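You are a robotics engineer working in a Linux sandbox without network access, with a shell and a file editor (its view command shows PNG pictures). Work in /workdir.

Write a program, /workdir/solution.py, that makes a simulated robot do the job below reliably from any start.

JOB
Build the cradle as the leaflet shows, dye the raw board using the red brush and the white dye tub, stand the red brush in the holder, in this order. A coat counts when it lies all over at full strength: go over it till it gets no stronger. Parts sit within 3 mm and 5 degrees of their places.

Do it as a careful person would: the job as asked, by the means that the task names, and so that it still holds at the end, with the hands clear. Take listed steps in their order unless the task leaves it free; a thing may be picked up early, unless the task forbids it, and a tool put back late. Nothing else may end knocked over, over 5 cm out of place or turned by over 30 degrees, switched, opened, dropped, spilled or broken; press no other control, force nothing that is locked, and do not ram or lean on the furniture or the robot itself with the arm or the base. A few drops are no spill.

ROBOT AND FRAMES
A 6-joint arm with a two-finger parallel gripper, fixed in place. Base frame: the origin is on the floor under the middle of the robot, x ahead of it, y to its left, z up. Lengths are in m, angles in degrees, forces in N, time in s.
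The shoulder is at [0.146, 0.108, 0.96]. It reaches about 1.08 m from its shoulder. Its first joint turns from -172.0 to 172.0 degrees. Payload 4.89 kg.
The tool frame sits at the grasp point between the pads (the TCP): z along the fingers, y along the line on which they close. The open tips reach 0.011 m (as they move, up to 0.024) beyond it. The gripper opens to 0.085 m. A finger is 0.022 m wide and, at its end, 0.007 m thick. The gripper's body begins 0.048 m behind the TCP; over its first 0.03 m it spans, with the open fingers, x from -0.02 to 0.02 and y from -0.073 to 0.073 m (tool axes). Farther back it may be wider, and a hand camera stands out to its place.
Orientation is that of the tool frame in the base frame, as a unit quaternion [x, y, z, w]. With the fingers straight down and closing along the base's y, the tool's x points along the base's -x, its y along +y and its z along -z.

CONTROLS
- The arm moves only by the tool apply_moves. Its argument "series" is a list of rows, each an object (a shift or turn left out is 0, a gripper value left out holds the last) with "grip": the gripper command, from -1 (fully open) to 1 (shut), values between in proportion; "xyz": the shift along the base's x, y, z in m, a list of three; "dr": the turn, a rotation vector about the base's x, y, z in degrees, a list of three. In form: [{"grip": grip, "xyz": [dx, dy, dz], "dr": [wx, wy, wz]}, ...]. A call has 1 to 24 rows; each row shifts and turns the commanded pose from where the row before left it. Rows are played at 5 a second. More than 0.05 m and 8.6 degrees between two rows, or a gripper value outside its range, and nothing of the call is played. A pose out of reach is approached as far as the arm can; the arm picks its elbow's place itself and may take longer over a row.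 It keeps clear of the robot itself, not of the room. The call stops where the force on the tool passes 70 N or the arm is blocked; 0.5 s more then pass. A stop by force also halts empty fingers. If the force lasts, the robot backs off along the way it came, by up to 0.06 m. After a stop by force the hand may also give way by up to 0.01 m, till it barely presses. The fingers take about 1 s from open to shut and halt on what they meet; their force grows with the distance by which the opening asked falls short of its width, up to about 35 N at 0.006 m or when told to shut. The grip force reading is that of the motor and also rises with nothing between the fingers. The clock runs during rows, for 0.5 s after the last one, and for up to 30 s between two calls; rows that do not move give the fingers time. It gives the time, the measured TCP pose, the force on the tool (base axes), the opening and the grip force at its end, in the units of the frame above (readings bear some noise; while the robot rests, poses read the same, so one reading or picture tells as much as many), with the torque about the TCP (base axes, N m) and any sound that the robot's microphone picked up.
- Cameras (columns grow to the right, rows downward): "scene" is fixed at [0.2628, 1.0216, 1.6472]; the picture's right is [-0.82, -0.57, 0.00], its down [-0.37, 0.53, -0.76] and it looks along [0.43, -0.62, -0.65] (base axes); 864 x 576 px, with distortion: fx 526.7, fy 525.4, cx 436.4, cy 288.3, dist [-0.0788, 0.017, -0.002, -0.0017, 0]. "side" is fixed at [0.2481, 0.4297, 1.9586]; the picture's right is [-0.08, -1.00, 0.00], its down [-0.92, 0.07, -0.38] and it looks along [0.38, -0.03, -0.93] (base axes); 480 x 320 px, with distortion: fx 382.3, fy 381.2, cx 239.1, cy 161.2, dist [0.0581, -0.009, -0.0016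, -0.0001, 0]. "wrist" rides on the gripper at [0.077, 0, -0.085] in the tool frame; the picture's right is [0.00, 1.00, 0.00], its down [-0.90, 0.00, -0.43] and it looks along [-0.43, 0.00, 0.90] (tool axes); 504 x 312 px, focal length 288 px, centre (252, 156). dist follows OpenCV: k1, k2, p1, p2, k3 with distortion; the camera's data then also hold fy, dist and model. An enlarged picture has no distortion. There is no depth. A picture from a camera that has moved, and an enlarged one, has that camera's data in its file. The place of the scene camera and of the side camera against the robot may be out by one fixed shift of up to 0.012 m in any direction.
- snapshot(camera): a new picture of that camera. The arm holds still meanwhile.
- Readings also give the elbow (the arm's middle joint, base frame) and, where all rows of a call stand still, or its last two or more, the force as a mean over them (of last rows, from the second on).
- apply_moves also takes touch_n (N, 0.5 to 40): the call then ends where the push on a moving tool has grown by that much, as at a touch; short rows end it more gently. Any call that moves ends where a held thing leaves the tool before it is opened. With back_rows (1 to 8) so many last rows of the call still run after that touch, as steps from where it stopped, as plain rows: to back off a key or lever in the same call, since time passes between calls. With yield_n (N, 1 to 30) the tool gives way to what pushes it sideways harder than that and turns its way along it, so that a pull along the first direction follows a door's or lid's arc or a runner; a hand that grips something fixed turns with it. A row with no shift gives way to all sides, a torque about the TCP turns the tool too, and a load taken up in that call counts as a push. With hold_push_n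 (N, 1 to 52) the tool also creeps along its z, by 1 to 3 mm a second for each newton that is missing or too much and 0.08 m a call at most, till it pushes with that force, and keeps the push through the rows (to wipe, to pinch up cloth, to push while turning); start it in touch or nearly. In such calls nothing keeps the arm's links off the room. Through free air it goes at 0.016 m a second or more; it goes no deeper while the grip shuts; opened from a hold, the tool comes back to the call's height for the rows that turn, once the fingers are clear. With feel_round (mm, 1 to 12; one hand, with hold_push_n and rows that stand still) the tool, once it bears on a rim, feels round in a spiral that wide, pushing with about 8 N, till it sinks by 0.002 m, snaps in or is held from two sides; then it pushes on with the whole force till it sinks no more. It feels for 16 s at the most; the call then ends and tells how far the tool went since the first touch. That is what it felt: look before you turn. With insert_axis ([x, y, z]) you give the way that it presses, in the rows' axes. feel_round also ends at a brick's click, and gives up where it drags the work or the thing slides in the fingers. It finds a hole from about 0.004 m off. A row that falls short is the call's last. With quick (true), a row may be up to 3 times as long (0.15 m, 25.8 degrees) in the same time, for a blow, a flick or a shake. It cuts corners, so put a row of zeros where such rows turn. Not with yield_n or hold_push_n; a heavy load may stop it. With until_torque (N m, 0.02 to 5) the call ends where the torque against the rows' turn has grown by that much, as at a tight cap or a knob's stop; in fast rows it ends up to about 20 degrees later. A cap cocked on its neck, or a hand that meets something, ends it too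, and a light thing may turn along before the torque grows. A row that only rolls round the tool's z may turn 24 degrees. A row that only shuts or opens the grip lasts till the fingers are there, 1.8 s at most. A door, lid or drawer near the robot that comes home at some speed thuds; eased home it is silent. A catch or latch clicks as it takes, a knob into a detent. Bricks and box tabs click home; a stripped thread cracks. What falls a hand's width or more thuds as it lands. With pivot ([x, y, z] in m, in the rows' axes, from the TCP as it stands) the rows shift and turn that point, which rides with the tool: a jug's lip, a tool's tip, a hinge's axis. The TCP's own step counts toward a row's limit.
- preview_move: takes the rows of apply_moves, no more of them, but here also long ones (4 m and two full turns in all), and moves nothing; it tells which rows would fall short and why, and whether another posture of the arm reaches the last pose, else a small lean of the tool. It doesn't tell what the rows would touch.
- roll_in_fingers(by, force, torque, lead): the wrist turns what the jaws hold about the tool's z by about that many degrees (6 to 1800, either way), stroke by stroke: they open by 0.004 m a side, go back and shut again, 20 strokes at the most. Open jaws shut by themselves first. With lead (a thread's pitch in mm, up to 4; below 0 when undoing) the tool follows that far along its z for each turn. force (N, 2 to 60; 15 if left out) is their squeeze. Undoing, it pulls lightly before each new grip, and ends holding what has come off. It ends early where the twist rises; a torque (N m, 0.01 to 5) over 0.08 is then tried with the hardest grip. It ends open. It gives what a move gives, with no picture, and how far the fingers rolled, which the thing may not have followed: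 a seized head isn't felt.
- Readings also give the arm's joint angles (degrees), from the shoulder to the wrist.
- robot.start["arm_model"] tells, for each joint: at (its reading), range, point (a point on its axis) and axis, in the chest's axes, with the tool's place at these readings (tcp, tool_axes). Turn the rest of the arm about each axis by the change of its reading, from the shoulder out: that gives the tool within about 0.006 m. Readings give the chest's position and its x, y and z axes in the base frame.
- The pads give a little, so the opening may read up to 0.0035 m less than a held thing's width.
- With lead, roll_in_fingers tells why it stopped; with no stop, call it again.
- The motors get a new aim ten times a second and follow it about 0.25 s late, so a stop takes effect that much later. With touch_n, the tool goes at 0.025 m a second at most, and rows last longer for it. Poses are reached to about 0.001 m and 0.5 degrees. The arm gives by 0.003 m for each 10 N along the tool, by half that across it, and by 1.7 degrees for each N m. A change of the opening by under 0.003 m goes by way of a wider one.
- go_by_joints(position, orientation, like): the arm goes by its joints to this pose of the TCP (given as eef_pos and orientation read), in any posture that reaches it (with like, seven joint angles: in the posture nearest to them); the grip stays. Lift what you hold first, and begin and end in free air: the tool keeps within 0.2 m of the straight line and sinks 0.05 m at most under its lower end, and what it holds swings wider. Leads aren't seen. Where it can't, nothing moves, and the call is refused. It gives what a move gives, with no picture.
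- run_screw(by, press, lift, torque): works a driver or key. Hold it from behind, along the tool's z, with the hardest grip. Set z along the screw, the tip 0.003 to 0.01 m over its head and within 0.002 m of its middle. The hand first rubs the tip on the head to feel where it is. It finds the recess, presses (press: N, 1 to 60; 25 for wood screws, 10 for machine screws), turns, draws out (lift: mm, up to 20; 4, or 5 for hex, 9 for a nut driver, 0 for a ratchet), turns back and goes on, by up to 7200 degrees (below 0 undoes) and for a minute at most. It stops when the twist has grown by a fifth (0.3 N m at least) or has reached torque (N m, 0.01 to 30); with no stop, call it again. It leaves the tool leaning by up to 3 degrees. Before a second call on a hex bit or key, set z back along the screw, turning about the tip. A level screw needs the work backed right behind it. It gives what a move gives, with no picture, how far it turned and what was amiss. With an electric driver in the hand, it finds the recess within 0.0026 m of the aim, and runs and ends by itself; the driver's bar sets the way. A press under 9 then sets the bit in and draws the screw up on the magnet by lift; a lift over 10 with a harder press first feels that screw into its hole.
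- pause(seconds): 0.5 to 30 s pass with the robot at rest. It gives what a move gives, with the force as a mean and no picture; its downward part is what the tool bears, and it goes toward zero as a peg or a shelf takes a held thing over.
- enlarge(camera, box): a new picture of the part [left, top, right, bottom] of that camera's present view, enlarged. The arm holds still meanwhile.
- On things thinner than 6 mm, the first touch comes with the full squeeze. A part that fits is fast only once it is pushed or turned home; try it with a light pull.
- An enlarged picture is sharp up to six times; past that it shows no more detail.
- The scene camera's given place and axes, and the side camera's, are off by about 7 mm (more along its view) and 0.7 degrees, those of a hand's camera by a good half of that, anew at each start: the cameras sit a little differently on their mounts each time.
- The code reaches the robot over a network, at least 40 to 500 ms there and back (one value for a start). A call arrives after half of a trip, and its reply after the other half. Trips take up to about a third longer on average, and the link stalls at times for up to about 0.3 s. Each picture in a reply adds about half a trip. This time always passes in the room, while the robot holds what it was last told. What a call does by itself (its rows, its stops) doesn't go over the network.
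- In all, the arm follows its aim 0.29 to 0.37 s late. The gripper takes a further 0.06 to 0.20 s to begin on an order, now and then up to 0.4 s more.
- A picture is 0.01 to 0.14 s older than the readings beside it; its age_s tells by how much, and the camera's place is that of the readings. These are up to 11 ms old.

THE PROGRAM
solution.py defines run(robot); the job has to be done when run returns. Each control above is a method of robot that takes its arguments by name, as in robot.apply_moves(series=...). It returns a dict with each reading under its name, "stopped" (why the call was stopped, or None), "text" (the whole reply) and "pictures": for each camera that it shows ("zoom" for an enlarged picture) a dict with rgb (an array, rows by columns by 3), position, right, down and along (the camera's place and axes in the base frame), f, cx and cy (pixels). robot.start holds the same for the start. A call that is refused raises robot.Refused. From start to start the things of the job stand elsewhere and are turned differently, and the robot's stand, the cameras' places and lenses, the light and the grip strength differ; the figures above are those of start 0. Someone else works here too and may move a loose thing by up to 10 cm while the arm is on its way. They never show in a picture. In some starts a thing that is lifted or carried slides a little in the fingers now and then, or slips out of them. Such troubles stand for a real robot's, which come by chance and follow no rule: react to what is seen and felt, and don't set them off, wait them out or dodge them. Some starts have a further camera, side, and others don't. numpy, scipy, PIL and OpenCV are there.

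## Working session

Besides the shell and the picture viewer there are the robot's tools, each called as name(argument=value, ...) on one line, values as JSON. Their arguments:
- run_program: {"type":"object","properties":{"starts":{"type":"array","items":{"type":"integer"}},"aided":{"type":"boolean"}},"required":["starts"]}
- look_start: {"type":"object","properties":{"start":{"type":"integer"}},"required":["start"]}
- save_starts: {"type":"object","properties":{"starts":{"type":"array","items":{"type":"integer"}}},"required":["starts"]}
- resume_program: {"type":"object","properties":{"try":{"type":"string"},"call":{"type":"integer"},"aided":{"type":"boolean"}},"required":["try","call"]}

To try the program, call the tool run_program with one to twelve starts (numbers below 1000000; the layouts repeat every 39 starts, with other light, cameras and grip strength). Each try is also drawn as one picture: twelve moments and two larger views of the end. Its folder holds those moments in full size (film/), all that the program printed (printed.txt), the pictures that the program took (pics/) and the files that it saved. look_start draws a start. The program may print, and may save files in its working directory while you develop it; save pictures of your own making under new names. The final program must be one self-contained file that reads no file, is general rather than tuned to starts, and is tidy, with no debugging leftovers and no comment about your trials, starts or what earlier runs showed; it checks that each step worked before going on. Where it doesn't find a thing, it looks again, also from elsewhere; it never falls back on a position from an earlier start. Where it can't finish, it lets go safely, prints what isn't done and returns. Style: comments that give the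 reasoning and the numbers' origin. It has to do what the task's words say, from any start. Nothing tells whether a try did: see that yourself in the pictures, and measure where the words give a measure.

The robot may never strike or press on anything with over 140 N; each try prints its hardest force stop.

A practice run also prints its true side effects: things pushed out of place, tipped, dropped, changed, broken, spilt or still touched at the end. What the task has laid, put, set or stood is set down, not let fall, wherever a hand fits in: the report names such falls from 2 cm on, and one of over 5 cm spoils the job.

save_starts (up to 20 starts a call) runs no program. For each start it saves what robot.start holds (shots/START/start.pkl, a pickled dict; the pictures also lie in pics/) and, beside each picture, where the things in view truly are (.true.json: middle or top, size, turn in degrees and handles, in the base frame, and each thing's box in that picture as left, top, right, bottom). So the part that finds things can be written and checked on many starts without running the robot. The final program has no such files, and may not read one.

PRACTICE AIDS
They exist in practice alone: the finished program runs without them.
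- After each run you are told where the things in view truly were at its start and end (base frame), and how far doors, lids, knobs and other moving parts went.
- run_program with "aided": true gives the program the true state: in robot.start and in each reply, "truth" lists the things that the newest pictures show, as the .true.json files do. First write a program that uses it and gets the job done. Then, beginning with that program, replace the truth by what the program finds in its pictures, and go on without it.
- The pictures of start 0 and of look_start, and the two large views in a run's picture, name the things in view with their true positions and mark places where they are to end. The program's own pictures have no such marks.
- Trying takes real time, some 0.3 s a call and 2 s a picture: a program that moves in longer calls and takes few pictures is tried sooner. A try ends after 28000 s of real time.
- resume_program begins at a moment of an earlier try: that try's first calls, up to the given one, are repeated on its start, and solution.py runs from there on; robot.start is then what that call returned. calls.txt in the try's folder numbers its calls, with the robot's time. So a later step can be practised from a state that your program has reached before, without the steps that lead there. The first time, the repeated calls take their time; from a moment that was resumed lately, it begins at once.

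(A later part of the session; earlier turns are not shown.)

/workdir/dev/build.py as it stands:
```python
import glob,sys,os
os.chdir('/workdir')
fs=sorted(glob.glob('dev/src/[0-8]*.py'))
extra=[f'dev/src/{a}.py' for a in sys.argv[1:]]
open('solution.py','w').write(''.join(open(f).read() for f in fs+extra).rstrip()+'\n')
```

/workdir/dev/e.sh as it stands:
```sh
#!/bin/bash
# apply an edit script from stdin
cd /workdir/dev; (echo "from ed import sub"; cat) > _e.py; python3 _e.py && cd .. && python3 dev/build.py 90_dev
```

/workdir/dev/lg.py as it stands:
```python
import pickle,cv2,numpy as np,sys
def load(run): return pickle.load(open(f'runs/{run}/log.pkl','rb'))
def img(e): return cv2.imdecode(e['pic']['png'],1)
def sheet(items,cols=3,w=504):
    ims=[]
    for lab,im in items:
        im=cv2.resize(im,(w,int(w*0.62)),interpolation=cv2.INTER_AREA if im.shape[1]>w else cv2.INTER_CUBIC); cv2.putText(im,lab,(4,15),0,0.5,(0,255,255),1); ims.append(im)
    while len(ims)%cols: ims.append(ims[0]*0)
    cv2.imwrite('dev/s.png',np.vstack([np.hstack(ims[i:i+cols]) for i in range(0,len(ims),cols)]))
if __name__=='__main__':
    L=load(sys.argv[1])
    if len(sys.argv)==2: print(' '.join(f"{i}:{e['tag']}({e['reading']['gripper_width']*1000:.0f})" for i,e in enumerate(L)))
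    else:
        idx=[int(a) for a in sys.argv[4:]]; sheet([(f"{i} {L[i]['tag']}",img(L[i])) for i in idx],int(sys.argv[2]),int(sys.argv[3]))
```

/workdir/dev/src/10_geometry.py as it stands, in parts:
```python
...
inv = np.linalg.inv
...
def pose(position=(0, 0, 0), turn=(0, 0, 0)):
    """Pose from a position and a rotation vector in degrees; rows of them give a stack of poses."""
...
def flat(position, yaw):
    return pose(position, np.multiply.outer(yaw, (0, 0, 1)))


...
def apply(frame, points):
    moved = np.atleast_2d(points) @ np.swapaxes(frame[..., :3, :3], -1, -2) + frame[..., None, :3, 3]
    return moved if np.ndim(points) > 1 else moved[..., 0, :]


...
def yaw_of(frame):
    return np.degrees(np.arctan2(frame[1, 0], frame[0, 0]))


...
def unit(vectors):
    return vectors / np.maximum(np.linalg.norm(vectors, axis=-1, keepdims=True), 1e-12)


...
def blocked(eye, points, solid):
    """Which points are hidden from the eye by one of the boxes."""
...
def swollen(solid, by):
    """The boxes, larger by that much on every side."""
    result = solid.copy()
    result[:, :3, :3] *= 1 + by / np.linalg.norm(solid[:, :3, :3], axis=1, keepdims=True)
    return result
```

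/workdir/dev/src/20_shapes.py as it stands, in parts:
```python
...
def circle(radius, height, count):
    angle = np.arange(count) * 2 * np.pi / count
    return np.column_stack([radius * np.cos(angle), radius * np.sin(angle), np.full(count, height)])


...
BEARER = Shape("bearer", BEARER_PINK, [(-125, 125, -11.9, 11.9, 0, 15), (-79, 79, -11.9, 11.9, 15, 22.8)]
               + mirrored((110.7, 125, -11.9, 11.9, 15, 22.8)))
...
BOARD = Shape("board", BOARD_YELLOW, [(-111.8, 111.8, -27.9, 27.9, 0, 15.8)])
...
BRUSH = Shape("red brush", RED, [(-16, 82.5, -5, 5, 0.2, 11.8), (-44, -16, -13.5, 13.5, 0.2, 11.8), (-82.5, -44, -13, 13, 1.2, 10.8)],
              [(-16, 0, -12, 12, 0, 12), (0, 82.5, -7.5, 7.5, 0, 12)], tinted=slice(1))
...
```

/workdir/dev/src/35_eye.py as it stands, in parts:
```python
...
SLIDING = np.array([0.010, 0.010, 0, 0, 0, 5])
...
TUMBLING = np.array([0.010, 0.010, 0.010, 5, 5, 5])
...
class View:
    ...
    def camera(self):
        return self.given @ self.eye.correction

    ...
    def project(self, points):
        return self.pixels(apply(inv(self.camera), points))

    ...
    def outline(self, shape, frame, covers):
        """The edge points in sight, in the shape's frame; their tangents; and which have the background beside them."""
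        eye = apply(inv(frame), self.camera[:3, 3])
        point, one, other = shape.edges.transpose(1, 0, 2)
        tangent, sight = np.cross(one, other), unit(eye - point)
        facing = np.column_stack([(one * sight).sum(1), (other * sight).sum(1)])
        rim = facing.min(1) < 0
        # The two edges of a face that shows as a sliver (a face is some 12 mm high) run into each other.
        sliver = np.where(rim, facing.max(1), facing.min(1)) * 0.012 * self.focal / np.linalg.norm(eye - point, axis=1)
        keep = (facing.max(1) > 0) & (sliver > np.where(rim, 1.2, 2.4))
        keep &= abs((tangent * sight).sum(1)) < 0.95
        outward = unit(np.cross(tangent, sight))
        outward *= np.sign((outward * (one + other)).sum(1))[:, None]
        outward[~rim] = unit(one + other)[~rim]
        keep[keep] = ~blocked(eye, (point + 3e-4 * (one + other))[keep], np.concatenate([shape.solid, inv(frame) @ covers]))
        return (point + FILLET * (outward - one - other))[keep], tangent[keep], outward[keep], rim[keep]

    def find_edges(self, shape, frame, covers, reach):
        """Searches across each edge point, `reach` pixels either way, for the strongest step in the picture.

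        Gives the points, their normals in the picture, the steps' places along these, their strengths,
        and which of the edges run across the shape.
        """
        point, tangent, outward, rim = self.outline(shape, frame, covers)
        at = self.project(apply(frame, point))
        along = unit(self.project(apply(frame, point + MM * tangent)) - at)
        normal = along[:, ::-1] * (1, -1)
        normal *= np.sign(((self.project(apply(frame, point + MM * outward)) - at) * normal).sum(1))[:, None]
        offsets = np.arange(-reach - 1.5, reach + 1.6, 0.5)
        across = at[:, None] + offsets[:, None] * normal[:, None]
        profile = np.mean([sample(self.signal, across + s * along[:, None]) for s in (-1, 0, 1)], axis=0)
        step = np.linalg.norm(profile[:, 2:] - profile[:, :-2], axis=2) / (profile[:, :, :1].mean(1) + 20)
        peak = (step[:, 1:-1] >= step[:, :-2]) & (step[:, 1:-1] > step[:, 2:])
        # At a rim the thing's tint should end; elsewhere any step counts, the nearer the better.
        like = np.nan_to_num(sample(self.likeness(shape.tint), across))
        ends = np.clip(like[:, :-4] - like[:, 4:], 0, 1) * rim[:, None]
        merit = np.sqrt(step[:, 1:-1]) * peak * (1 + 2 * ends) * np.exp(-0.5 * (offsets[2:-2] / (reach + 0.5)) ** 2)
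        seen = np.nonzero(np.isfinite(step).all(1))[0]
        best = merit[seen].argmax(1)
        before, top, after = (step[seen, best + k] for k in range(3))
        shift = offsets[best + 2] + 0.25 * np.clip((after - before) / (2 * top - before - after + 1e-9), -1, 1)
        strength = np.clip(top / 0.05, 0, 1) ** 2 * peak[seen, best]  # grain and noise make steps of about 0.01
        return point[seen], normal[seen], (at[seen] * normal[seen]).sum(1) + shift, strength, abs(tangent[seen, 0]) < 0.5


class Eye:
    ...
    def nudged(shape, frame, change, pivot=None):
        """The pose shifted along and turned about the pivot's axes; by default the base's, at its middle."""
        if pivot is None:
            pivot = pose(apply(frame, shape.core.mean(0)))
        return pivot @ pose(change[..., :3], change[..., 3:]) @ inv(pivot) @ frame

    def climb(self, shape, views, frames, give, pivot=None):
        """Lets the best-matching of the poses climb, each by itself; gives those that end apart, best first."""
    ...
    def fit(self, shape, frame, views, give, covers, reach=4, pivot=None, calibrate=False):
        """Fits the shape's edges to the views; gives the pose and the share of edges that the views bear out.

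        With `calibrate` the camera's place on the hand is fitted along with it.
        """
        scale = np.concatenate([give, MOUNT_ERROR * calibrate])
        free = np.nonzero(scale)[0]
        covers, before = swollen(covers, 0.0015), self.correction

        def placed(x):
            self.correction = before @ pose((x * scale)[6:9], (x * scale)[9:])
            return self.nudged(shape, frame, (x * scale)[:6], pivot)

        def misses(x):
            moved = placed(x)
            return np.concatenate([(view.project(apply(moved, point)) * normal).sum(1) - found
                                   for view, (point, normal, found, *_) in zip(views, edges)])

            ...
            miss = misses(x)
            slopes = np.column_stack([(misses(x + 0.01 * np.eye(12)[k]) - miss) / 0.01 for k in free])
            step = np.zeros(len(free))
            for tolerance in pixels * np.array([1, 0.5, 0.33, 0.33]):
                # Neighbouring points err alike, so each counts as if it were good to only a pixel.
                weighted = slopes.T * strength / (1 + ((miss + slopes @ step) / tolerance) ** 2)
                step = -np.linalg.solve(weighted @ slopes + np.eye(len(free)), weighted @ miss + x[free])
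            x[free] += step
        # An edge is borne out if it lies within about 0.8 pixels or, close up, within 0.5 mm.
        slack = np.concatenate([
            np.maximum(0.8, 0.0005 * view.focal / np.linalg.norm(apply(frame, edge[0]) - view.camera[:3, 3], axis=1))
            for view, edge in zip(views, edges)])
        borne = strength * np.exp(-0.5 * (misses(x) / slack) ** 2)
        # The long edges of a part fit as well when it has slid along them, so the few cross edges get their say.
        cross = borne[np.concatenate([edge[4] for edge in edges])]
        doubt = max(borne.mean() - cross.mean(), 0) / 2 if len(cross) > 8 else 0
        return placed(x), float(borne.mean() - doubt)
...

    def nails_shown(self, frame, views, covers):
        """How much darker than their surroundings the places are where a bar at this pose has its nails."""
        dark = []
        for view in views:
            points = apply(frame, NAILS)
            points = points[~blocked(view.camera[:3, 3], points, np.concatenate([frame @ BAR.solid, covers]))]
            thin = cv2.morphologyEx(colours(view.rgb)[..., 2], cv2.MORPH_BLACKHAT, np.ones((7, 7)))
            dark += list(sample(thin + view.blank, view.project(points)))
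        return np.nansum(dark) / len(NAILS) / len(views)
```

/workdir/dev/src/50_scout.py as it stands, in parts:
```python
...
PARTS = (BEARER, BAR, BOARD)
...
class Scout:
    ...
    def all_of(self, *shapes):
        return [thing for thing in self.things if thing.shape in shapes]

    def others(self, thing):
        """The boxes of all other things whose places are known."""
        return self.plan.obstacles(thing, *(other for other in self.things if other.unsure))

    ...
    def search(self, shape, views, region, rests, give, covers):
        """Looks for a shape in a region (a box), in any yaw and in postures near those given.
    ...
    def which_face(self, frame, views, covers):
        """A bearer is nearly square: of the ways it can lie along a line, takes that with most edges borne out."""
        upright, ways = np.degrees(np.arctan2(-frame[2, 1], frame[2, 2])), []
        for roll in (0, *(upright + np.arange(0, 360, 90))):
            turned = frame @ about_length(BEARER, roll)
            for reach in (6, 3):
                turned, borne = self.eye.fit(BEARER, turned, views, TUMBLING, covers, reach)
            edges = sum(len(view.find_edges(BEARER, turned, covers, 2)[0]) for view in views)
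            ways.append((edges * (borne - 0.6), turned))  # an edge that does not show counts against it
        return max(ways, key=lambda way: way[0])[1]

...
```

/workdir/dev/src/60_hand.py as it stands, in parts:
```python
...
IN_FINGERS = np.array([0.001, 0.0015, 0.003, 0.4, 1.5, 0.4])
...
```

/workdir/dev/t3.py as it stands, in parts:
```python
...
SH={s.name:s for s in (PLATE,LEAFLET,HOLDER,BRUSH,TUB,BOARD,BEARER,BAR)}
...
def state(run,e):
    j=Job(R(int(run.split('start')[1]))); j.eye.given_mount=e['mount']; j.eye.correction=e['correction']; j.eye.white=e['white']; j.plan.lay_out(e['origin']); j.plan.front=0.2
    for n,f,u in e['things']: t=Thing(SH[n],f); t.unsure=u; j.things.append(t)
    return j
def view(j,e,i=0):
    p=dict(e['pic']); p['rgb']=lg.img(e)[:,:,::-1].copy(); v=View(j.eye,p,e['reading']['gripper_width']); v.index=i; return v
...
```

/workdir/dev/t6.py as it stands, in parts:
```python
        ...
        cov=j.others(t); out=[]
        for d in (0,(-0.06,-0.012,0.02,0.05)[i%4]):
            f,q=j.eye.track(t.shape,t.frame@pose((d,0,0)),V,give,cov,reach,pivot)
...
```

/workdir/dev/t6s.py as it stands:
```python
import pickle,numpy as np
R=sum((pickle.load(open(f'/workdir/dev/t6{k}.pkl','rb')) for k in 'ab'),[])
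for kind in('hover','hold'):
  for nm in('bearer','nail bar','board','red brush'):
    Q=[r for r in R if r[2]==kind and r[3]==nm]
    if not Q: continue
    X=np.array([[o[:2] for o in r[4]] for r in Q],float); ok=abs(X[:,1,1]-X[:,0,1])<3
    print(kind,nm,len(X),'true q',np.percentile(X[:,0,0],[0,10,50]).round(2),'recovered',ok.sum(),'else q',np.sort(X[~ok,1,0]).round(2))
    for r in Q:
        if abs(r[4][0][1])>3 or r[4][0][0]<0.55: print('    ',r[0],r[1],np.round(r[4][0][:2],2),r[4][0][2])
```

```bash
cd /workdir; cat > dev/t8.py <<'EOF'
# overlay of the fitted outline: green borne out, red not
import sys,time; sys.path[:0]=['.','dev']
from t3 import *
ims=[]
for run,i in eval(sys.argv[1]):
    e=lg.load(run)[i]; j=state(run,e); v=view(j,e,i); V=[v]; cam=v.camera; c=cam[:3,3]+cam[:3,2]*(0.83-cam[2,3])/cam[2,2]
    tool=pose(e['reading']['eef_pos'],Rotation.from_quat(e['reading']['orientation']).as_rotvec(degrees=True))
    if e['held']:
        sh=SH[e['held'][0]]; F=tool@inv(e['held'][1]); t=min(j.all_of(sh),key=lambda t:np.linalg.norm(t.place-F[:3,3])); t.frame=F
        pivot=flat(tool[:3,3],yaw_of(tool@flat((0,0,0),90))-90); give=IN_FINGERS; reach=10
    else:
        near=tool[2,3]<0.93
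        t=min(j.all_of(BRUSH,*PARTS),key=lambda t:np.linalg.norm(t.centre-(tool[:3,3]-(0,0,.06) if near else c))); pivot=None; give=SLIDING*(0.2 if near else 1); reach=6
    cov=j.others(t); f,q=j.eye.fit(t.shape,t.frame,V,give,cov,reach,pivot)
    p,n,fo,s,*_=v.find_edges(t.shape,f,swollen(cov,0.0015),1.5); at=v.project(apply(f,p)); miss=(at*n).sum(1)-fo
    slack=np.maximum(0.8,0.0005*v.focal/np.linalg.norm(apply(f,p)-v.camera[:3,3],axis=1)); b=s*np.exp(-0.5*(miss/slack)**2)
    im=cv2.resize(lg.img(e),None,fx=2,fy=2,interpolation=cv2.INTER_CUBIC)
    for a,x in zip(at,b): cv2.circle(im,tuple(((a+.5)*2).astype(int).tolist()),2,(0,255,0) if x>.5 else (0,0,255),-1)
    ims.append((f'{run} {i} q{q:.2f}',im))
lg.sheet(ims,2,int(sys.argv[2]) if sys.argv[2:] else 700)
EOF
python3 -W ignore dev/t8.py "[('021_start12',14),('021_start12',26),('021_start1',30),('021_start7',40)]"
```

```text
(no output)
```

View /workdir/dev/s.png

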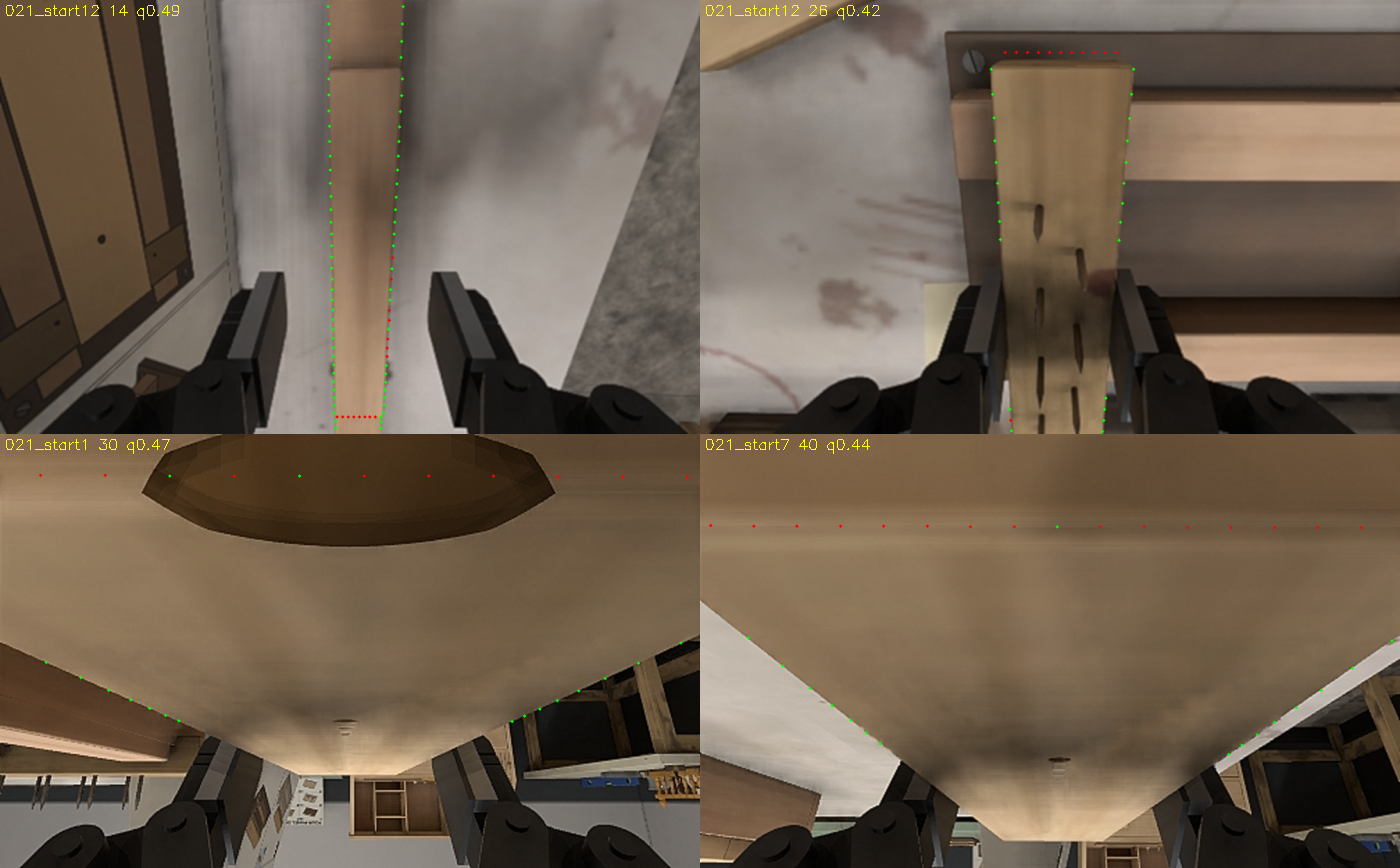

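```bash
cd /workdir; dev/e.sh <<'EOF'
s=open('src/35_eye.py').read()
a=s.index("        # An edge is borne out if it lies within about 0.8"); b=s.index("    def nails_shown")
s=s[:a]+'''        borne, _ = self.borne_out(shape, placed(x), views, covers)
        return placed(x), float(borne.sum() / max(len(borne), 12))

    @staticmethod
    def borne_out(shape, frame, views, covers):
        """For each edge point in sight, from 0 to 1, how well it shows; and which lie on edges across the shape."""
        borne, across = [], []
        for view in views:
            point, normal, found, strength, cross = view.find_edges(shape, frame, covers, 1.5)
            point = apply(frame, point)
            # It should lie within about 0.8 pixels or, close up, within 0.5 mm.
            slack = np.maximum(0.8, 0.0005 * view.focal / np.linalg.norm(point - view.camera[:3, 3], axis=1))
            borne.append(strength * np.exp(-0.5 * (((view.project(point) * normal).sum(1) - found) / slack) ** 2))
            across.append(cross)
        return np.concatenate(borne), np.concatenate(across)

    def track(self, shape, frame, views, give, covers, reach, pivot=None):
        """A fit that also tries poses farther off than the edges lead, unless it is plainly right."""
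        fits = [self.fit(shape, frame, views, give, covers, reach, pivot)]
        if fits[0][1] > 0.8:
            return fits[0]
        near = self.nudged(shape, frame, 2 * give * self.random.standard_t(3, (3000, 6)).clip(-6, 6), pivot)
        slid = fits[0][0] @ pose(np.outer(np.linspace(-0.1, 0.1, 200), (1, 0, 0)))
        for starts in (near, slid):
            for start in self.climb(shape, views, starts, give, pivot)[:4]:
                moved, share = self.fit(shape, start, views, give, covers, reach, pivot)
                # Long edges fit anywhere on their line, so a slide counts only where cross edges show it.
                borne, across = self.borne_out(shape, moved, views, covers)
                if abs((inv(frame) @ moved)[0, 3]) < 0.015 or (borne[across] - 0.5).sum() > 3:
                    fits.append((moved, share - 0.1))  # it has to be clearly better to count
        return max(fits, key=lambda fit: fit[1])

'''+s[b:]
open('src/35_eye.py','w').write(s)
sub('35','''        covers, before = swollen(covers, 0.0015), self.correction
''','''        before = self.correction
''')
sub('35','''        keep[keep] = ~blocked(eye, (point + 3e-4 * (one + other))[keep], np.concatenate([shape.solid, inv(frame) @ covers]))''',
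'''        screens = np.concatenate([shape.solid, inv(frame) @ swollen(covers, 0.0015)])
        keep[keep] = ~blocked(eye, (point + 3e-4 * (one + other))[keep], screens)''')
sub('50','''                turned, borne = self.eye.fit(BEARER, turned, views, TUMBLING, covers, reach)
            edges = sum(len(view.find_edges(BEARER, turned, covers, 2)[0]) for view in views)
            ways.append((edges * (borne - 0.6), turned))  # an edge that does not show counts against it''','''                turned = self.eye.fit(BEARER, turned, views, TUMBLING, covers, reach)[0]
            borne, _ = self.eye.borne_out(BEARER, turned, views, covers)
            ways.append(((borne - 0.6).sum(), turned))  # an edge that does not show counts against it''')
EOF
export OMP_NUM_THREADS=1; time (timeout 560 python3 -W ignore dev/t6.py a 021_start1 021_start4 021_start5 021_start12 & timeout 560 python3 -W ignore dev/t6.py b 021_start6 021_start7 021_start8; wait) 2>&1 | tail -5; python3 dev/t6s.py
```

```text
hover bearer 17 true q [0.27 0.77 0.83] recovered 10 else q [0.4  0.62 0.68 0.7  0.71 0.77 0.79]
     021_start4 9 [  0.76 -62.55] err [ 1.2 -0.2 -0.5] yaw -0.1
     021_start5 14 [ 0.27 -2.6 ] err [-3.6 50.6  0.3] yaw -2.5
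hover nail bar 18 true q [0.84 0.88 0.94] recovered 17 else q [0.24]
     021_start7 19 [  0.86 -71.4 ] err [-0.8  1.1  0. ] yaw -0.5
hover board 8 true q [0.92 0.92 0.94] recovered 6 else q [0.88 0.91]
hold bearer 31 true q [0.6  0.82 0.92] recovered 6 else q [0.26 0.42 0.48 0.49 0.51 0.53 0.54 0.58 0.6  0.61 0.61 0.62 0.63 0.64
 0.64 0.65 0.65 0.65 0.65 0.67 0.71 0.71 0.73 0.75 0.8 ]
     021_start4 10 [  0.85 -14.77] err [ -2.2 -48.   -5.5] yaw 0.2 tilt 2/0
     021_start4 11 [  0.6  -10.44] err [ -0.4 -51.3 -25.9] yaw -0.8 tilt 22/28
hold nail bar 38 true q [0.78 0.82 0.95] recovered 15 else q [0.35 0.45 0.48 0.56 0.56 0.57 0.58 0.58 0.58 0.61 0.62 0.63 0.63 0.65
 0.68 0.7  0.7  0.7  0.73 0.82 0.84 0.85 0.85]
     021_start7 25 [ 0.81 -7.74] err [ -3.4  -1.4 -20.3] yaw 1.2 tilt 18/0
hold board 14 true q [0.6  0.63 0.74] recovered 4 else q [0.19 0.28 0.38 0.47 0.75 0.79 0.79 0.87 0.87 0.95]
     021_start7 35 [ 0.89 -5.76] err [-1.8 -5.   0.5] yaw 1.2
     021_start7 41 [ 0.63 -9.54] err [-5.8 -9.  -0.4] yaw -1.2
hold red brush 16 true q [0.82 0.84 0.9 ] recovered 11 else q [0.44 0.8  0.8  0.81 0.92]
     021_start12 44 [ 0.88 -4.12] err [ 1.7 -0.2 -0.6] tilt 1/2
real	2m4.147s
user	3m36.191s
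sys	0m0.630s
```

```bash
cd /workdir; dev/e.sh <<'EOF'
s=open('src/35_eye.py').read()
a=s.index("        borne, _ = self.borne_out(shape, placed(x)"); b=s.index("    def nails_shown")
s=s[:a]+'''        borne = self.borne_out(shape, placed(x), views, covers)
        return placed(x), float(borne.sum() / max(len(borne), 12))

    @staticmethod
    def borne_out(shape, frame, views, covers):
        """For each edge point in sight, from 0 to 1, how well it shows within 0.8 pixels or, close up, 0.5 mm."""
        borne = []
        for view in views:
            point, normal, found, strength = view.find_edges(shape, frame, covers, 1.5)
            point = apply(frame, point)
            slack = np.maximum(0.8, 0.0005 * view.focal / np.linalg.norm(point - view.camera[:3, 3], axis=1))
            borne.append(strength * np.exp(-0.5 * (((view.project(point) * normal).sum(1) - found) / slack) ** 2))
        return np.concatenate(borne)

    def track(self, shape, frame, views, give, covers, reach, pivot=None):
        """A fit that also tries poses farther off than the edges lead, unless it is plainly right."""
        fits = [self.fit(shape, frame, views, give, covers, reach, pivot)]
        if fits[0][1] > 0.8:
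            return fits[0]
        shown = self.borne_out(shape, fits[0][0], views, covers).sum()
        near = self.nudged(shape, frame, 2 * give * self.random.standard_t(3, (3000, 6)).clip(-6, 6), pivot)
        slid = fits[0][0] @ pose(np.outer(np.linspace(-0.1, 0.1, 200), (1, 0, 0)))  # long edges fit all along their line
        for starts in (near, slid):
            for start in self.climb(shape, views, starts, give, pivot)[:4]:
                moved, borne = self.fit(shape, start, views, give, covers, reach, pivot)
                # To count it has to be clearly better, and not just have its missing edges out of sight.
                if self.borne_out(shape, moved, views, covers).sum() > shown + 4:
                    fits.append((moved, borne - 0.1))
        return max(fits, key=lambda fit: fit[1])

'''+s[b:]
open('src/35_eye.py','w').write(s)
sub('35','''        Gives the points, their normals in the picture, the steps' places along these, their strengths,
        and which of the edges run across the shape.''','''        Gives the points, their normals in the picture, the steps' places along these, and their strengths.''')
sub('35',''' + shift, strength, abs(tangent[seen, 0]) < 0.5
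''',''' + shift, strength
''')
sub('35','''(point, normal, found, *_)''','''(point, normal, found, _)''')
sub('50','''            borne, _ = self.eye.borne_out(BEARER, turned, views, covers)''','''            borne = self.eye.borne_out(BEARER, turned, views, covers)''')
EOF
export OMP_NUM_THREADS=1; time (timeout 560 python3 -W ignore dev/t6.py a 021_start1 021_start4 021_start5 021_start12 & timeout 560 python3 -W ignore dev/t6.py b 021_start6 021_start7 021_start8; wait) 2>&1 | tail -5; python3 dev/t6s.py; grep -n "brush" runs/021_start6/printed.txt | cut -c1-140 | tail -22
```

```text
hover bearer 17 true q [0.48 0.77 0.83] recovered 10 else q [0.46 0.68 0.69 0.7  0.71 0.77 0.79]
     021_start4 9 [  0.76 -62.55] err [ 1.2 -0.2 -0.5] yaw -0.1
     021_start5 14 [  0.48 -19.62] err [-5.6 67.5  0.3] yaw -0.4
hover nail bar 18 true q [0.84 0.88 0.94] recovered 17 else q [0.57]
     021_start7 19 [  0.86 -71.4 ] err [-0.8  1.1  0. ] yaw -0.5
hover board 8 true q [0.92 0.92 0.94] recovered 6 else q [0.88 0.91]
hold bearer 31 true q [0.6  0.82 0.92] recovered 5 else q [0.42 0.46 0.51 0.53 0.53 0.54 0.56 0.57 0.58 0.6  0.6  0.61 0.61 0.62
 0.63 0.64 0.64 0.65 0.65 0.65 0.65 0.71 0.71 0.73 0.75 0.8 ]
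     021_start4 10 [  0.85 -14.77] err [ -2.2 -48.   -5.5] yaw 0.2 tilt 2/0
     021_start4 11 [  0.6  -10.44] err [ -0.4 -51.3 -25.9] yaw -0.8 tilt 22/28
hold nail bar 38 true q [0.78 0.82 0.95] recovered 17 else q [0.44 0.48 0.51 0.56 0.57 0.58 0.59 0.59 0.6  0.61 0.63 0.63 0.65 0.67
 0.68 0.7  0.73 0.82 0.84 0.85 0.85]
     021_start7 25 [ 0.81 -7.74] err [ -3.4  -1.4 -20.3] yaw 1.2 tilt 18/0
hold board 14 true q [0.6  0.63 0.71] recovered 3 else q [0.19 0.35 0.38 0.47 0.59 0.75 0.79 0.79 0.87 0.87 0.95]
     021_start7 41 [ 0.63 -9.54] err [-5.8 -9.  -0.4] yaw -1.2
hold red brush 16 true q [0.82 0.84 0.9 ] recovered 11 else q [0.76 0.78 0.8  0.81 0.92]
     021_start12 44 [ 0.88 -4.12] err [ 1.7 -0.2 -0.6] tilt 1/2
70:   hold #52 q0.80 moved [ 4.  -1.1 -0.3] [-0.   0.6  0.7] red brush err [-3.2 -0.  10.5] tilt 1/1
72:   hold #53 q0.84 moved [ 0.3 -0.9 -1.2] [ 0.  -0.7  0.7] red brush err [-3.  -0.1 10.3] tilt 1/1
74:   hold #54 q0.83 moved [-0.  -1.5 -0.7] [ 0.  -0.5  1.1] red brush err [-3.4 -0.6 10.4] tilt 1/2
76:   hold #55 q0.84 moved [-0.2 -1.9 -0.5] [ 0.  -0.6  1.2] red brush err [-3.8 -0.2 10.5] tilt 1/2
78:   hold #56 q0.77 moved [ 0.6 -0.2 -1.7] [ 0.1 -1.1  0.3] red brush err [-3.7 -0.2  9.8] tilt 1/1
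80:   hold #57 q0.82 moved [-0.4 -1.  -0.9] [ 0.  -0.8  0.8] red brush err [-3.8 -0.1  9.8] tilt 1/1
82:   hold #58 q0.86 moved [ 0.2 -1.6 -0.3] [ 0.  -0.4  1.1] red brush err [-3.  -0.   9.4] tilt 1/2
84:   hold #59 q0.86 moved [-0.1 -3.6 -1.2] [ 0.  -0.7  2.3] red brush err [-3.5 -0.7  9.1] tilt 2/3
86:   hold #60 q0.88 moved [-0.1 -0.3  0.7] [-0.   0.2  0.4] red brush err [-3.6 -0.7  8.8] tilt 0/1
88:   hold #61 q0.84 moved [ 0.4 -2.6  1. ] [-0.1  0.4  1.6] red brush err [-4.4 -0.8  9.4] tilt 1/2
90:Setback: the red brush would not go into its place
91:   hold #62 q0.83 moved [ 0.  -0.3 -1. ] [-0.  -0.4  0.3] red brush err [-4.3 -0.7  8.9] tilt 0/1
93:   hold #63 q0.85 moved [-0.7 -1.2 -0. ] [-0.  -0.1  0.8] red brush err [-4.  -1.1  7.9] tilt 0/1
95:   hold #64 q0.77 moved [-0.2 -1.3 -1.2] [-0.  -0.3  1.4] red brush err [-3.7 -0.7  7.1] tilt 1/2
97:   hold #65 q0.78 moved [-3.5 -0.7  0.1] [-0.1 -0.1  0.8] red brush err [-3.2 -0.7  8.2] tilt 1/2
99:   hold #66 q0.88 moved [-0.1  0.9  0.1] [-0.  -0.  -0.5] red brush err [-3.6 -1.   8. ] tilt 0/1
101:   hold #67 q0.79 moved [-0.4 -0.7 -0.5] [-0.1 -0.1  0.8] red brush err [-3.1 -1.4  7. ] tilt 1/2
103:   hold #68 q0.78 moved [ 1.2 -1.  -0.1] [-0.  -0.   0.9] red brush err [-4.  -0.6  8.5] tilt 1/2
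105:   hold #69 q0.80 moved [-1.6 -1.6 -0.1] [-0.  -0.3  1.2] red brush err [-2.6 -0.7  6.2] tilt 1/2
107:   hold #70 q0.81 moved [-0.7 -0.1  0.3] [-0.1  0.3  0.4] red brush err [-3.2 -0.4  5.8] tilt 1/1
109:   hold #71 q0.80 moved [ 0.1 -1.  -0.1] [-0.1  0.1  0.8] red brush err [-2.2 -1.8  5.5] tilt 1/2
111:Setback: the red brush would not go into its place
real	2m5.805s
user	3m34.837s
sys	0m0.912s
```

```bash
cd /workdir; sed -i 's/p,n,fo,s,\*_=v.find_edges(t.shape,f,swollen(cov,0.0015),1.5)/p,n,fo,s=v.find_edges(t.shape,f,cov,1.5)/; s/f,q=j.eye.fit(t.shape,t.frame,V,give,cov,reach,pivot)/f,q=getattr(j.eye,fn)(t.shape,t.frame,V,give,cov,reach,pivot)/; s/^for run,i in eval/for run,i,fn in eval/' dev/t8.py; python3 -W ignore dev/t8.py "[('021_start7',25,'fit'),('021_start7',25,'track'),('021_start7',41,'fit'),('021_start7',41,'track')]" 600; sed -n 28,50p runs/021_start7/printed.txt | cut -c1-140
```

```text
Setback: the nail bar is not where it was
find_again nail bar [ 0.749 -0.087  0.8  ] # 20
   found q0.95 [ 0.751 -0.159  0.8  ] nail bar err [-0.4  1.3  0. ] yaw -0.4
take nail bar t=247.9 cost 6.1 roll 0 w 0.030 at [-73.   0.  28.] z [-0.04  0.64 -0.77]
   sight #23/1 q0.94 nail bar err [-0.6  1.3  0. ] yaw -0.4
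   sight #24/1 q0.90 nail bar err [-0.7  0.6  0. ] yaw -0.5
   hold #25 q0.79 moved [-1.5 -0.  -1.7] [-0.   1.5  0. ] nail bar err [-0.6 -0.2 -0.9] yaw -0.4
   hold #26 q0.95 moved [-0.8  0.8 -1.7] [0.  0.8 0. ] nail bar err [-0.2  0.6 -2.9] yaw 0.1 tilt 1/1
   pressed left -1.0 off [-0.1  0.6] F [0.4 0.  5.3]
   sight #27/1 q0.95 nail bar err [-0.3  0.9  0. ] yaw -0.0
take nail bar t=335.6 cost 0.8 roll 0 w 0.030 at [-0.  0. 26.] z [-0. -0. -1.]
   sight #28/1 q0.94 nail bar err [-0.2  1.3  0. ] yaw -0.1
   sight #29/1 q0.93 nail bar err [-0.4  1.1  0. ] yaw -0.2
   hold #30 q0.95 moved [ 0.1 -1.   0.4] [-0.   0.3 -0. ] nail bar err [-0.2  0.6  0.8] yaw -0.2
   hold #31 q0.94 moved [-0.1  1.9 -0.6] [ 0. -0. -0.] nail bar err [-0.8  1.3 -0.2] yaw -0.1
   pressed left -0.1 off [ 0.3 -0.2] F [1.4 0.1 2.8]
   sight #32/1 q0.81 nail bar err [-0.2  1.1  0. ] yaw 0.0
take board t=396.5 cost 1.5 roll 0 w 0.056 at [-10.   0.  25.] z [-0.05  0.71 -0.71]
   sight #33/1 q0.85 board err [-0.8  1.   0.3] yaw 0.4
   sight #34/1 q0.94 board err [-0.8 -0.1  0.3] yaw 0.3
   hold #35 q0.89 moved [-5.9  0.6  0.3] [ 1.1 -0.1  0.7] board err [-0.5 -5.1  0.4] yaw 1.1
   hold #36 q0.99 moved [-0.1  0.2 -0.1] [ 0.   0.3 -0.2] board err [-1. -5.  0.] yaw -0.0
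   pressed left 0.4 off [-0.5 -0.7] F [0.9 1.6 2.8]
```

View /workdir/dev/s.png

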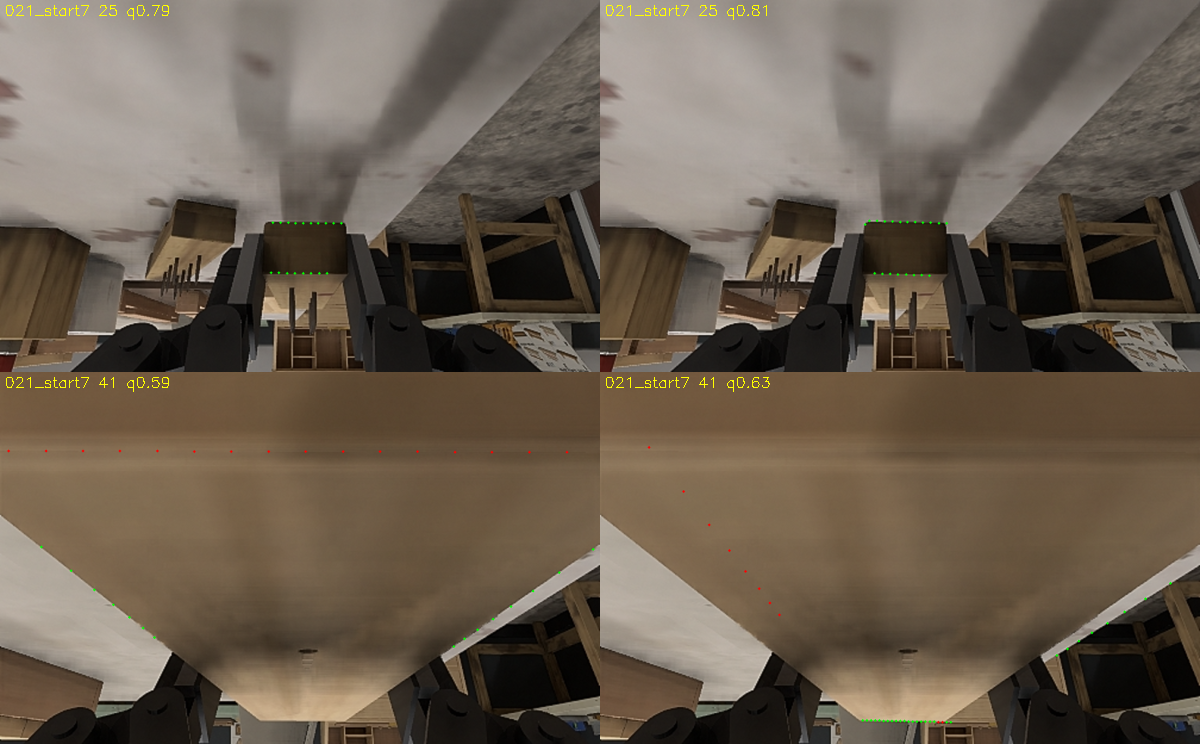

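```bash
cd /workdir; dev/e.sh <<'EOF'
sub('20','''    """Points on the outer edges of a union of boxes, with the normals of the two faces at each."""''','''    """Points on the outer edges of a union of boxes, with the normals and the widths of the two faces at each."""''')
sub('20','''            found.append([box[:3, 3] + s * half + a * first + b * second,
                          unit(a * first), unit(b * second)])
    point, one, other = np.transpose(found, (1, 0, 2))''','''            found.append([box[:3, 3] + s * half + a * first + b * second, unit(a * first), unit(b * second),
                          2 * np.linalg.norm([second, first, half], axis=1)])
    point, one, other, _ = np.transpose(found, (1, 0, 2))''')
sub('20','''TUB.edges = np.concatenate([np.stack([circle(radius, 0.056, 48), circle(0, 1, 48), circle(side, 0, 48)], axis=1)
                            for radius, side in ((0.044, 1), (0.040, -1))])''','''TUB.edges = np.concatenate([
    np.stack([circle(radius, 0.056, 48), circle(0, 1, 48), circle(side, 0, 48), np.full((48, 3), 0.012)], axis=1)
    for radius, side in ((0.044, 1), (0.040, -1))])''')
sub('35','''        point, one, other = shape.edges.transpose(1, 0, 2)''','''        point, one, other, widths = shape.edges.transpose(1, 0, 2)''')
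sub('35','''        # The two edges of a face that shows as a sliver (a face is some 12 mm high) run into each other.
        sliver = np.where(rim, facing.max(1), facing.min(1)) * 0.012 * self.focal / np.linalg.norm(eye - point, axis=1)
        keep = (facing.max(1) > 0) & (sliver > np.where(rim, 1.2, 2.4))
        keep &= abs((tangent * sight).sum(1)) < 0.95''','''        # The two edges of a face that shows as a sliver, only a pixel or two wide, run into each other.
        shows = facing * widths[:, :2].clip(0.012, 0.06) * self.focal / np.linalg.norm(eye - point, axis=1)[:, None]
        keep = np.where(rim, shows.max(1) > 1.2, shows.min(1) > 2.4) & (abs((tangent * sight).sum(1)) < 0.995)''')
sub('40','''            across = (abs(shape.edges[:, 1:] @ toward[:3, 1]).max(1) < 0.5) & (
                (shape.edges[:, 1:] @ toward[:3, 2]).max(1) > 0.5)''','''            normals = shape.edges[:, 1:3]
            across = (abs(normals @ toward[:3, 1]).max(1) < 0.5) & ((normals @ toward[:3, 2]).max(1) > 0.5)''')
sub('40','''            # A slide along the part shows only if the camera sees one of its cross edges.''','''            # A slide along the part shows only if the camera sees one of its cross edges.
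            # That matters little for the board, which has nothing to fit into.''')
sub('40','''(np.array(costs) + 4 * ~in_view)[keep]''','''(np.array(costs) + 4 * ~in_view * (shape is not BOARD))[keep]''')
sub('35','''    def track(self, shape, frame, views, give, covers, reach, pivot=None):
        """A fit that also tries poses farther off than the edges lead, unless it is plainly right."""
        fits = [self.fit(shape, frame, views, give, covers, reach, pivot)]
        if fits[0][1] > 0.8:''','''    def track(self, shape, frame, views, give, covers, reach, slide, pivot=None):
        """A fit that also tries poses farther off than the edges lead, unless it is plainly right.

        Long edges fit all along their line, so the shape is also tried slid lengthwise, by up to `slide`.
        """
        fits = [self.fit(shape, frame, views, give, covers, reach, pivot)]
        if fits[0][1] > 0.74:''')
sub('35','''np.linspace(-0.1, 0.1, 200), (1, 0, 0)))  # long edges fit all along their line''','''np.linspace(-slide, slide, 200), (1, 0, 0)))''')
sub('50','''self.eye.track(shape, thing.frame, views, give, covers, 6)''','''self.eye.track(shape, thing.frame, views, give, covers, 6, slide=0.1)''')
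sub('60','''IN_FINGERS, covers, 10, pivot)''','''IN_FINGERS, covers, 10, slide=0.012, pivot=pivot)''')
EOF
sed -i 's/V,give,cov,reach,pivot)$/V,give,cov,reach,0.1 if pivot is None else 0.012,pivot)/' dev/t6.py
sed -i 's/f,q=getattr(j.eye,fn)(t.shape,t.frame,V,give,cov,reach,pivot)/f,q=j.eye.fit(t.shape,t.frame,V,give,cov,reach,pivot) if fn=="fit" else j.eye.track(t.shape,t.frame,V,give,cov,reach,0.1 if pivot is None else 0.012,pivot)/' dev/t8.py
python3 -W ignore dev/t8.py "[('021_start7',25,'track'),('021_start5',28,'track'),('021_start7',41,'track'),('021_start7',35,'track')]" 600
```

```text
(no output)
```

View /workdir/dev/s.png

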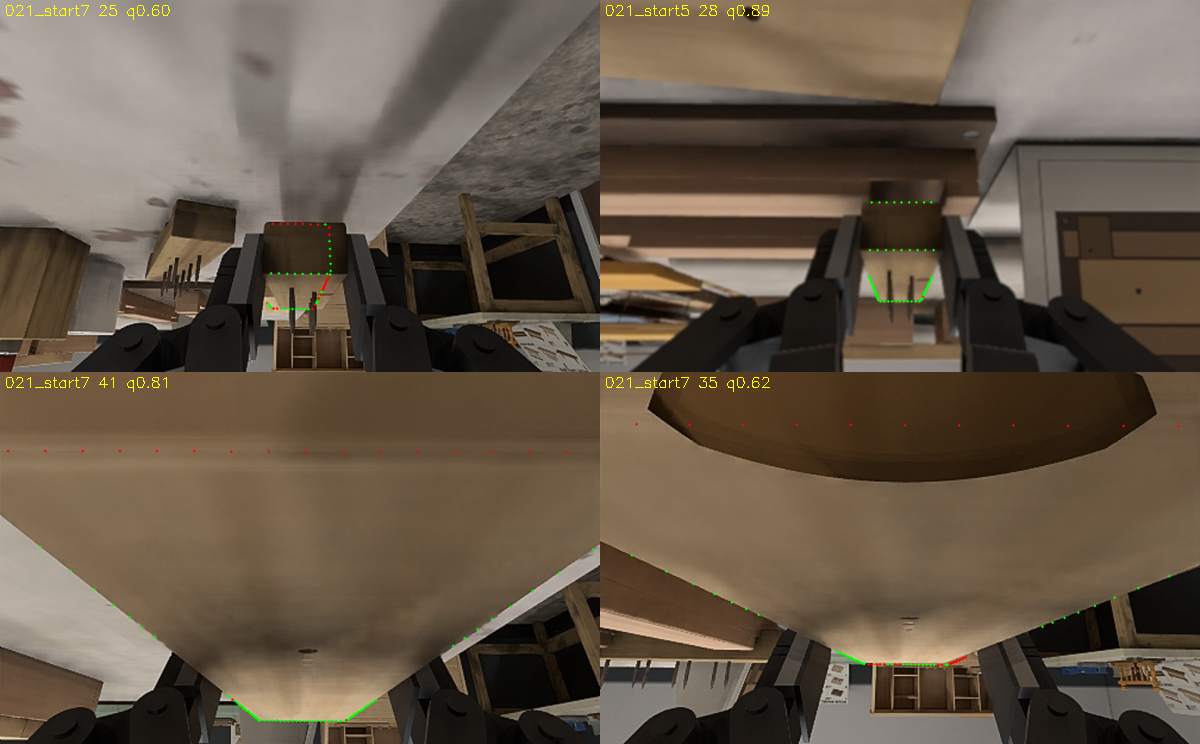

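```bash
cd /workdir; dev/e.sh <<'EOF'
sub('35','''    def track(self, shape, frame, views, give, covers, reach, slide, pivot=None):
        """A fit that also tries poses farther off than the edges lead, unless it is plainly right.

        Long edges fit all along their line, so the shape is also tried slid lengthwise, by up to `slide`.
        """''','''    def track(self, shape, frame, views, give, covers, reach, roam, slide, pivot=None):
        """A fit that also tries poses farther off than the edges lead, unless it is plainly right.

        These are some multiples of `roam` away or, as long edges fit all along their line, slid by up to `slide`.
        """''')
sub('35','''2 * give * self.random.standard_t(3, (3000, 6))''','''2 * roam * self.random.standard_t(3, (3000, 6))''')
sub('35','''self.climb(shape, views, starts, give, pivot)[:4]''','''self.climb(shape, views, starts, roam, pivot)[:4]''')
sub('50','''covers, 6, slide=0.1)''','''covers, 6, roam=give, slide=0.1)''')
sub('60','''IN_FINGERS, covers, 10, slide=0.012, pivot=pivot)''','''IN_FINGERS, covers, 10,
                                      roam=IN_FINGERS * ALONG_PADS, slide=0.012, pivot=pivot)''')
sub('60','''IN_FINGERS = np.array([0.001, 0.0015, 0.003, 0.4, 1.5, 0.4])
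''','''IN_FINGERS = np.array([0.001, 0.0015, 0.003, 0.4, 1.5, 0.4])
ALONG_PADS = (1, 0, 1, 0, 1, 0)  # only in these ways can it go far
''')
EOF
sed -i 's/reach,0.1 if pivot is None else 0.012,pivot)/reach,give if pivot is None else give*ALONG_PADS,0.1 if pivot is None else 0.012,pivot)/' dev/t6.py dev/t8.py
python3 -W ignore dev/t8.py "[('021_start7',25,'fit'),('021_start7',25,'track'),('021_start7',26,'fit'),('021_start5',38,'fit')]" 600
```

```text
(no output)
```

View /workdir/dev/s.png

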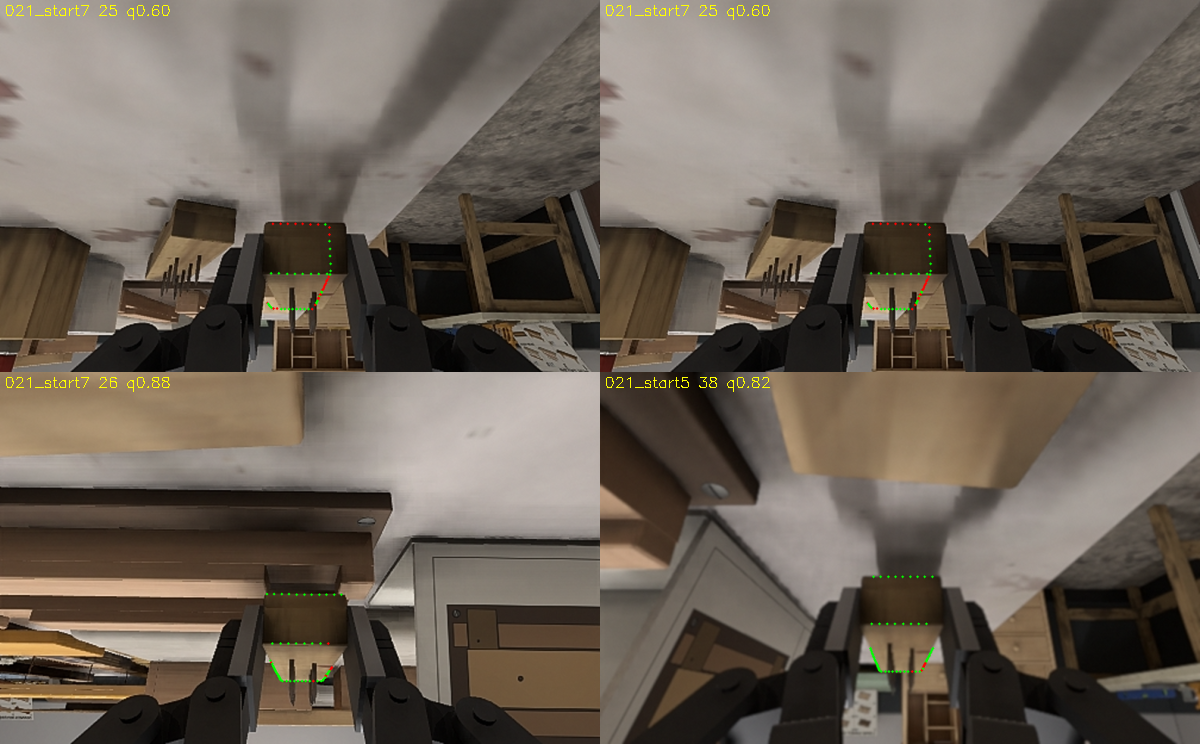

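```bash
cd /workdir; dev/e.sh <<'EOF'
sub('35','''        fits = [self.fit(shape, frame, views, give, covers, reach, pivot)]
        if fits[0][1] > 0.74:
            return fits[0]
''','''        fits = [max((self.fit(shape, frame, views, give, covers, pixels, pivot) for pixels in (reach, reach / 3)),
                    key=lambda fit: fit[1])]
        if fits[0][1] > 0.74:
            return fits[0]
''')
EOF
sed -i 's/if e\[.tag.\] not in(.take.,.measure_hold.) or i>45: continue/if e["tag"] not in("take","measure_hold") or i>60: continue/; s/for d in (0,(-0.06,-0.012,0.02,0.05)\[i%4\]):/for d in (0,(-0.06,-0.012,0.02,0.05)[i%4] if pivot is None else (-0.004,0.004)[i%2]):/' dev/t6.py
cat >> dev/t6s.py <<'EOF'
import re
for nm in('bearer','nail bar','board','red brush'):
    E=np.array([[float(x) for x in re.search(r'\[(.*?)\]',r[4][0][2]).group(1).split()] for r in R if r[2]=='hold' and r[3]==nm and r[4][0][2]])
    print(nm,'in-hand |err| 50/90/100',np.percentile(abs(E),[50,90,100],axis=0).round(1).tolist())
EOF
export OMP_NUM_THREADS=1; time (timeout 560 python3 -W ignore dev/t6.py a 021_start1 021_start4 021_start5 021_start12 & timeout 560 python3 -W ignore dev/t6.py b 021_start6 021_start7 021_start8; wait) 2>&1 | tail -5; python3 dev/t6s.py
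```

```text
hover bearer 17 true q [0.51 0.78 0.83] recovered 10 else q [0.68 0.68 0.69 0.7  0.71 0.77 0.79]
     021_start4 9 [  0.76 -62.55] err [ 1.2 -0.2 -0.5] yaw -0.1
     021_start5 14 [  0.51 -19.21] err [-5.6 67.1  0.3] yaw -0.4
hover nail bar 20 true q [0.83 0.86 0.94] recovered 17 else q [0.57 0.77 0.8 ]
     021_start7 19 [  0.86 -71.4 ] err [-0.8  1.1  0. ] yaw -0.5
hover board 8 true q [0.92 0.92 0.94] recovered 5 else q [0.74 0.77 0.88]
hold bearer 31 true q [0.63 0.81 0.91] recovered 22 else q [0.64 0.7  0.72 0.78 0.78 0.78 0.8  0.83 0.91]
     021_start4 11 [  0.81 -22.91] err [  0.2 -39.9 -24.5] yaw 0.2 tilt 28/28
hold nail bar 47 true q [0.64 0.86 0.92] recovered 28 else q [0.77 0.77 0.78 0.78 0.79 0.8  0.8  0.81 0.83 0.84 0.85 0.85 0.86 0.89
 0.89 0.9  0.9  0.91 0.92]
hold board 15 true q [0.78 0.8  0.86] recovered 4 else q [0.68 0.7  0.78 0.78 0.8  0.8  0.84 0.86 0.89 0.89 0.98]
hold red brush 55 true q [0.37 0.81 0.88] recovered 45 else q [0.33 0.75 0.78 0.78 0.86 0.88 0.91 0.92 0.92 0.94]
     021_start12 44 [ 0.88 -4.12] err [ 1.7 -0.2 -0.6] tilt 1/2
     021_start6 51 [0.37 2.06] err [ -1.  -28.9  30.9] tilt 40/45
     021_start6 52 [0.83 3.97] err [-3.2 -0.  10.5] tilt 1/1
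bearer in-hand |err| 50/90/100 [[0.7, 0.9, 0.6], [1.4, 1.7, 1.3], [3.4, 62.4, 24.5]]
nail bar in-hand |err| 50/90/100 [[0.8, 0.4, 0.8], [1.6, 1.3, 1.7], [2.3, 2.0, 3.7]]
board in-hand |err| 50/90/100 [[0.8, 0.7, 0.4], [1.2, 1.5, 1.4], [1.9, 4.8, 1.7]]
red brush in-hand |err| 50/90/100 [[1.3, 0.6, 0.9], [3.3, 1.3, 9.8], [3.8, 28.9, 30.9]]
real	1m29.768s
user	2m30.938s
sys	0m0.875s
```

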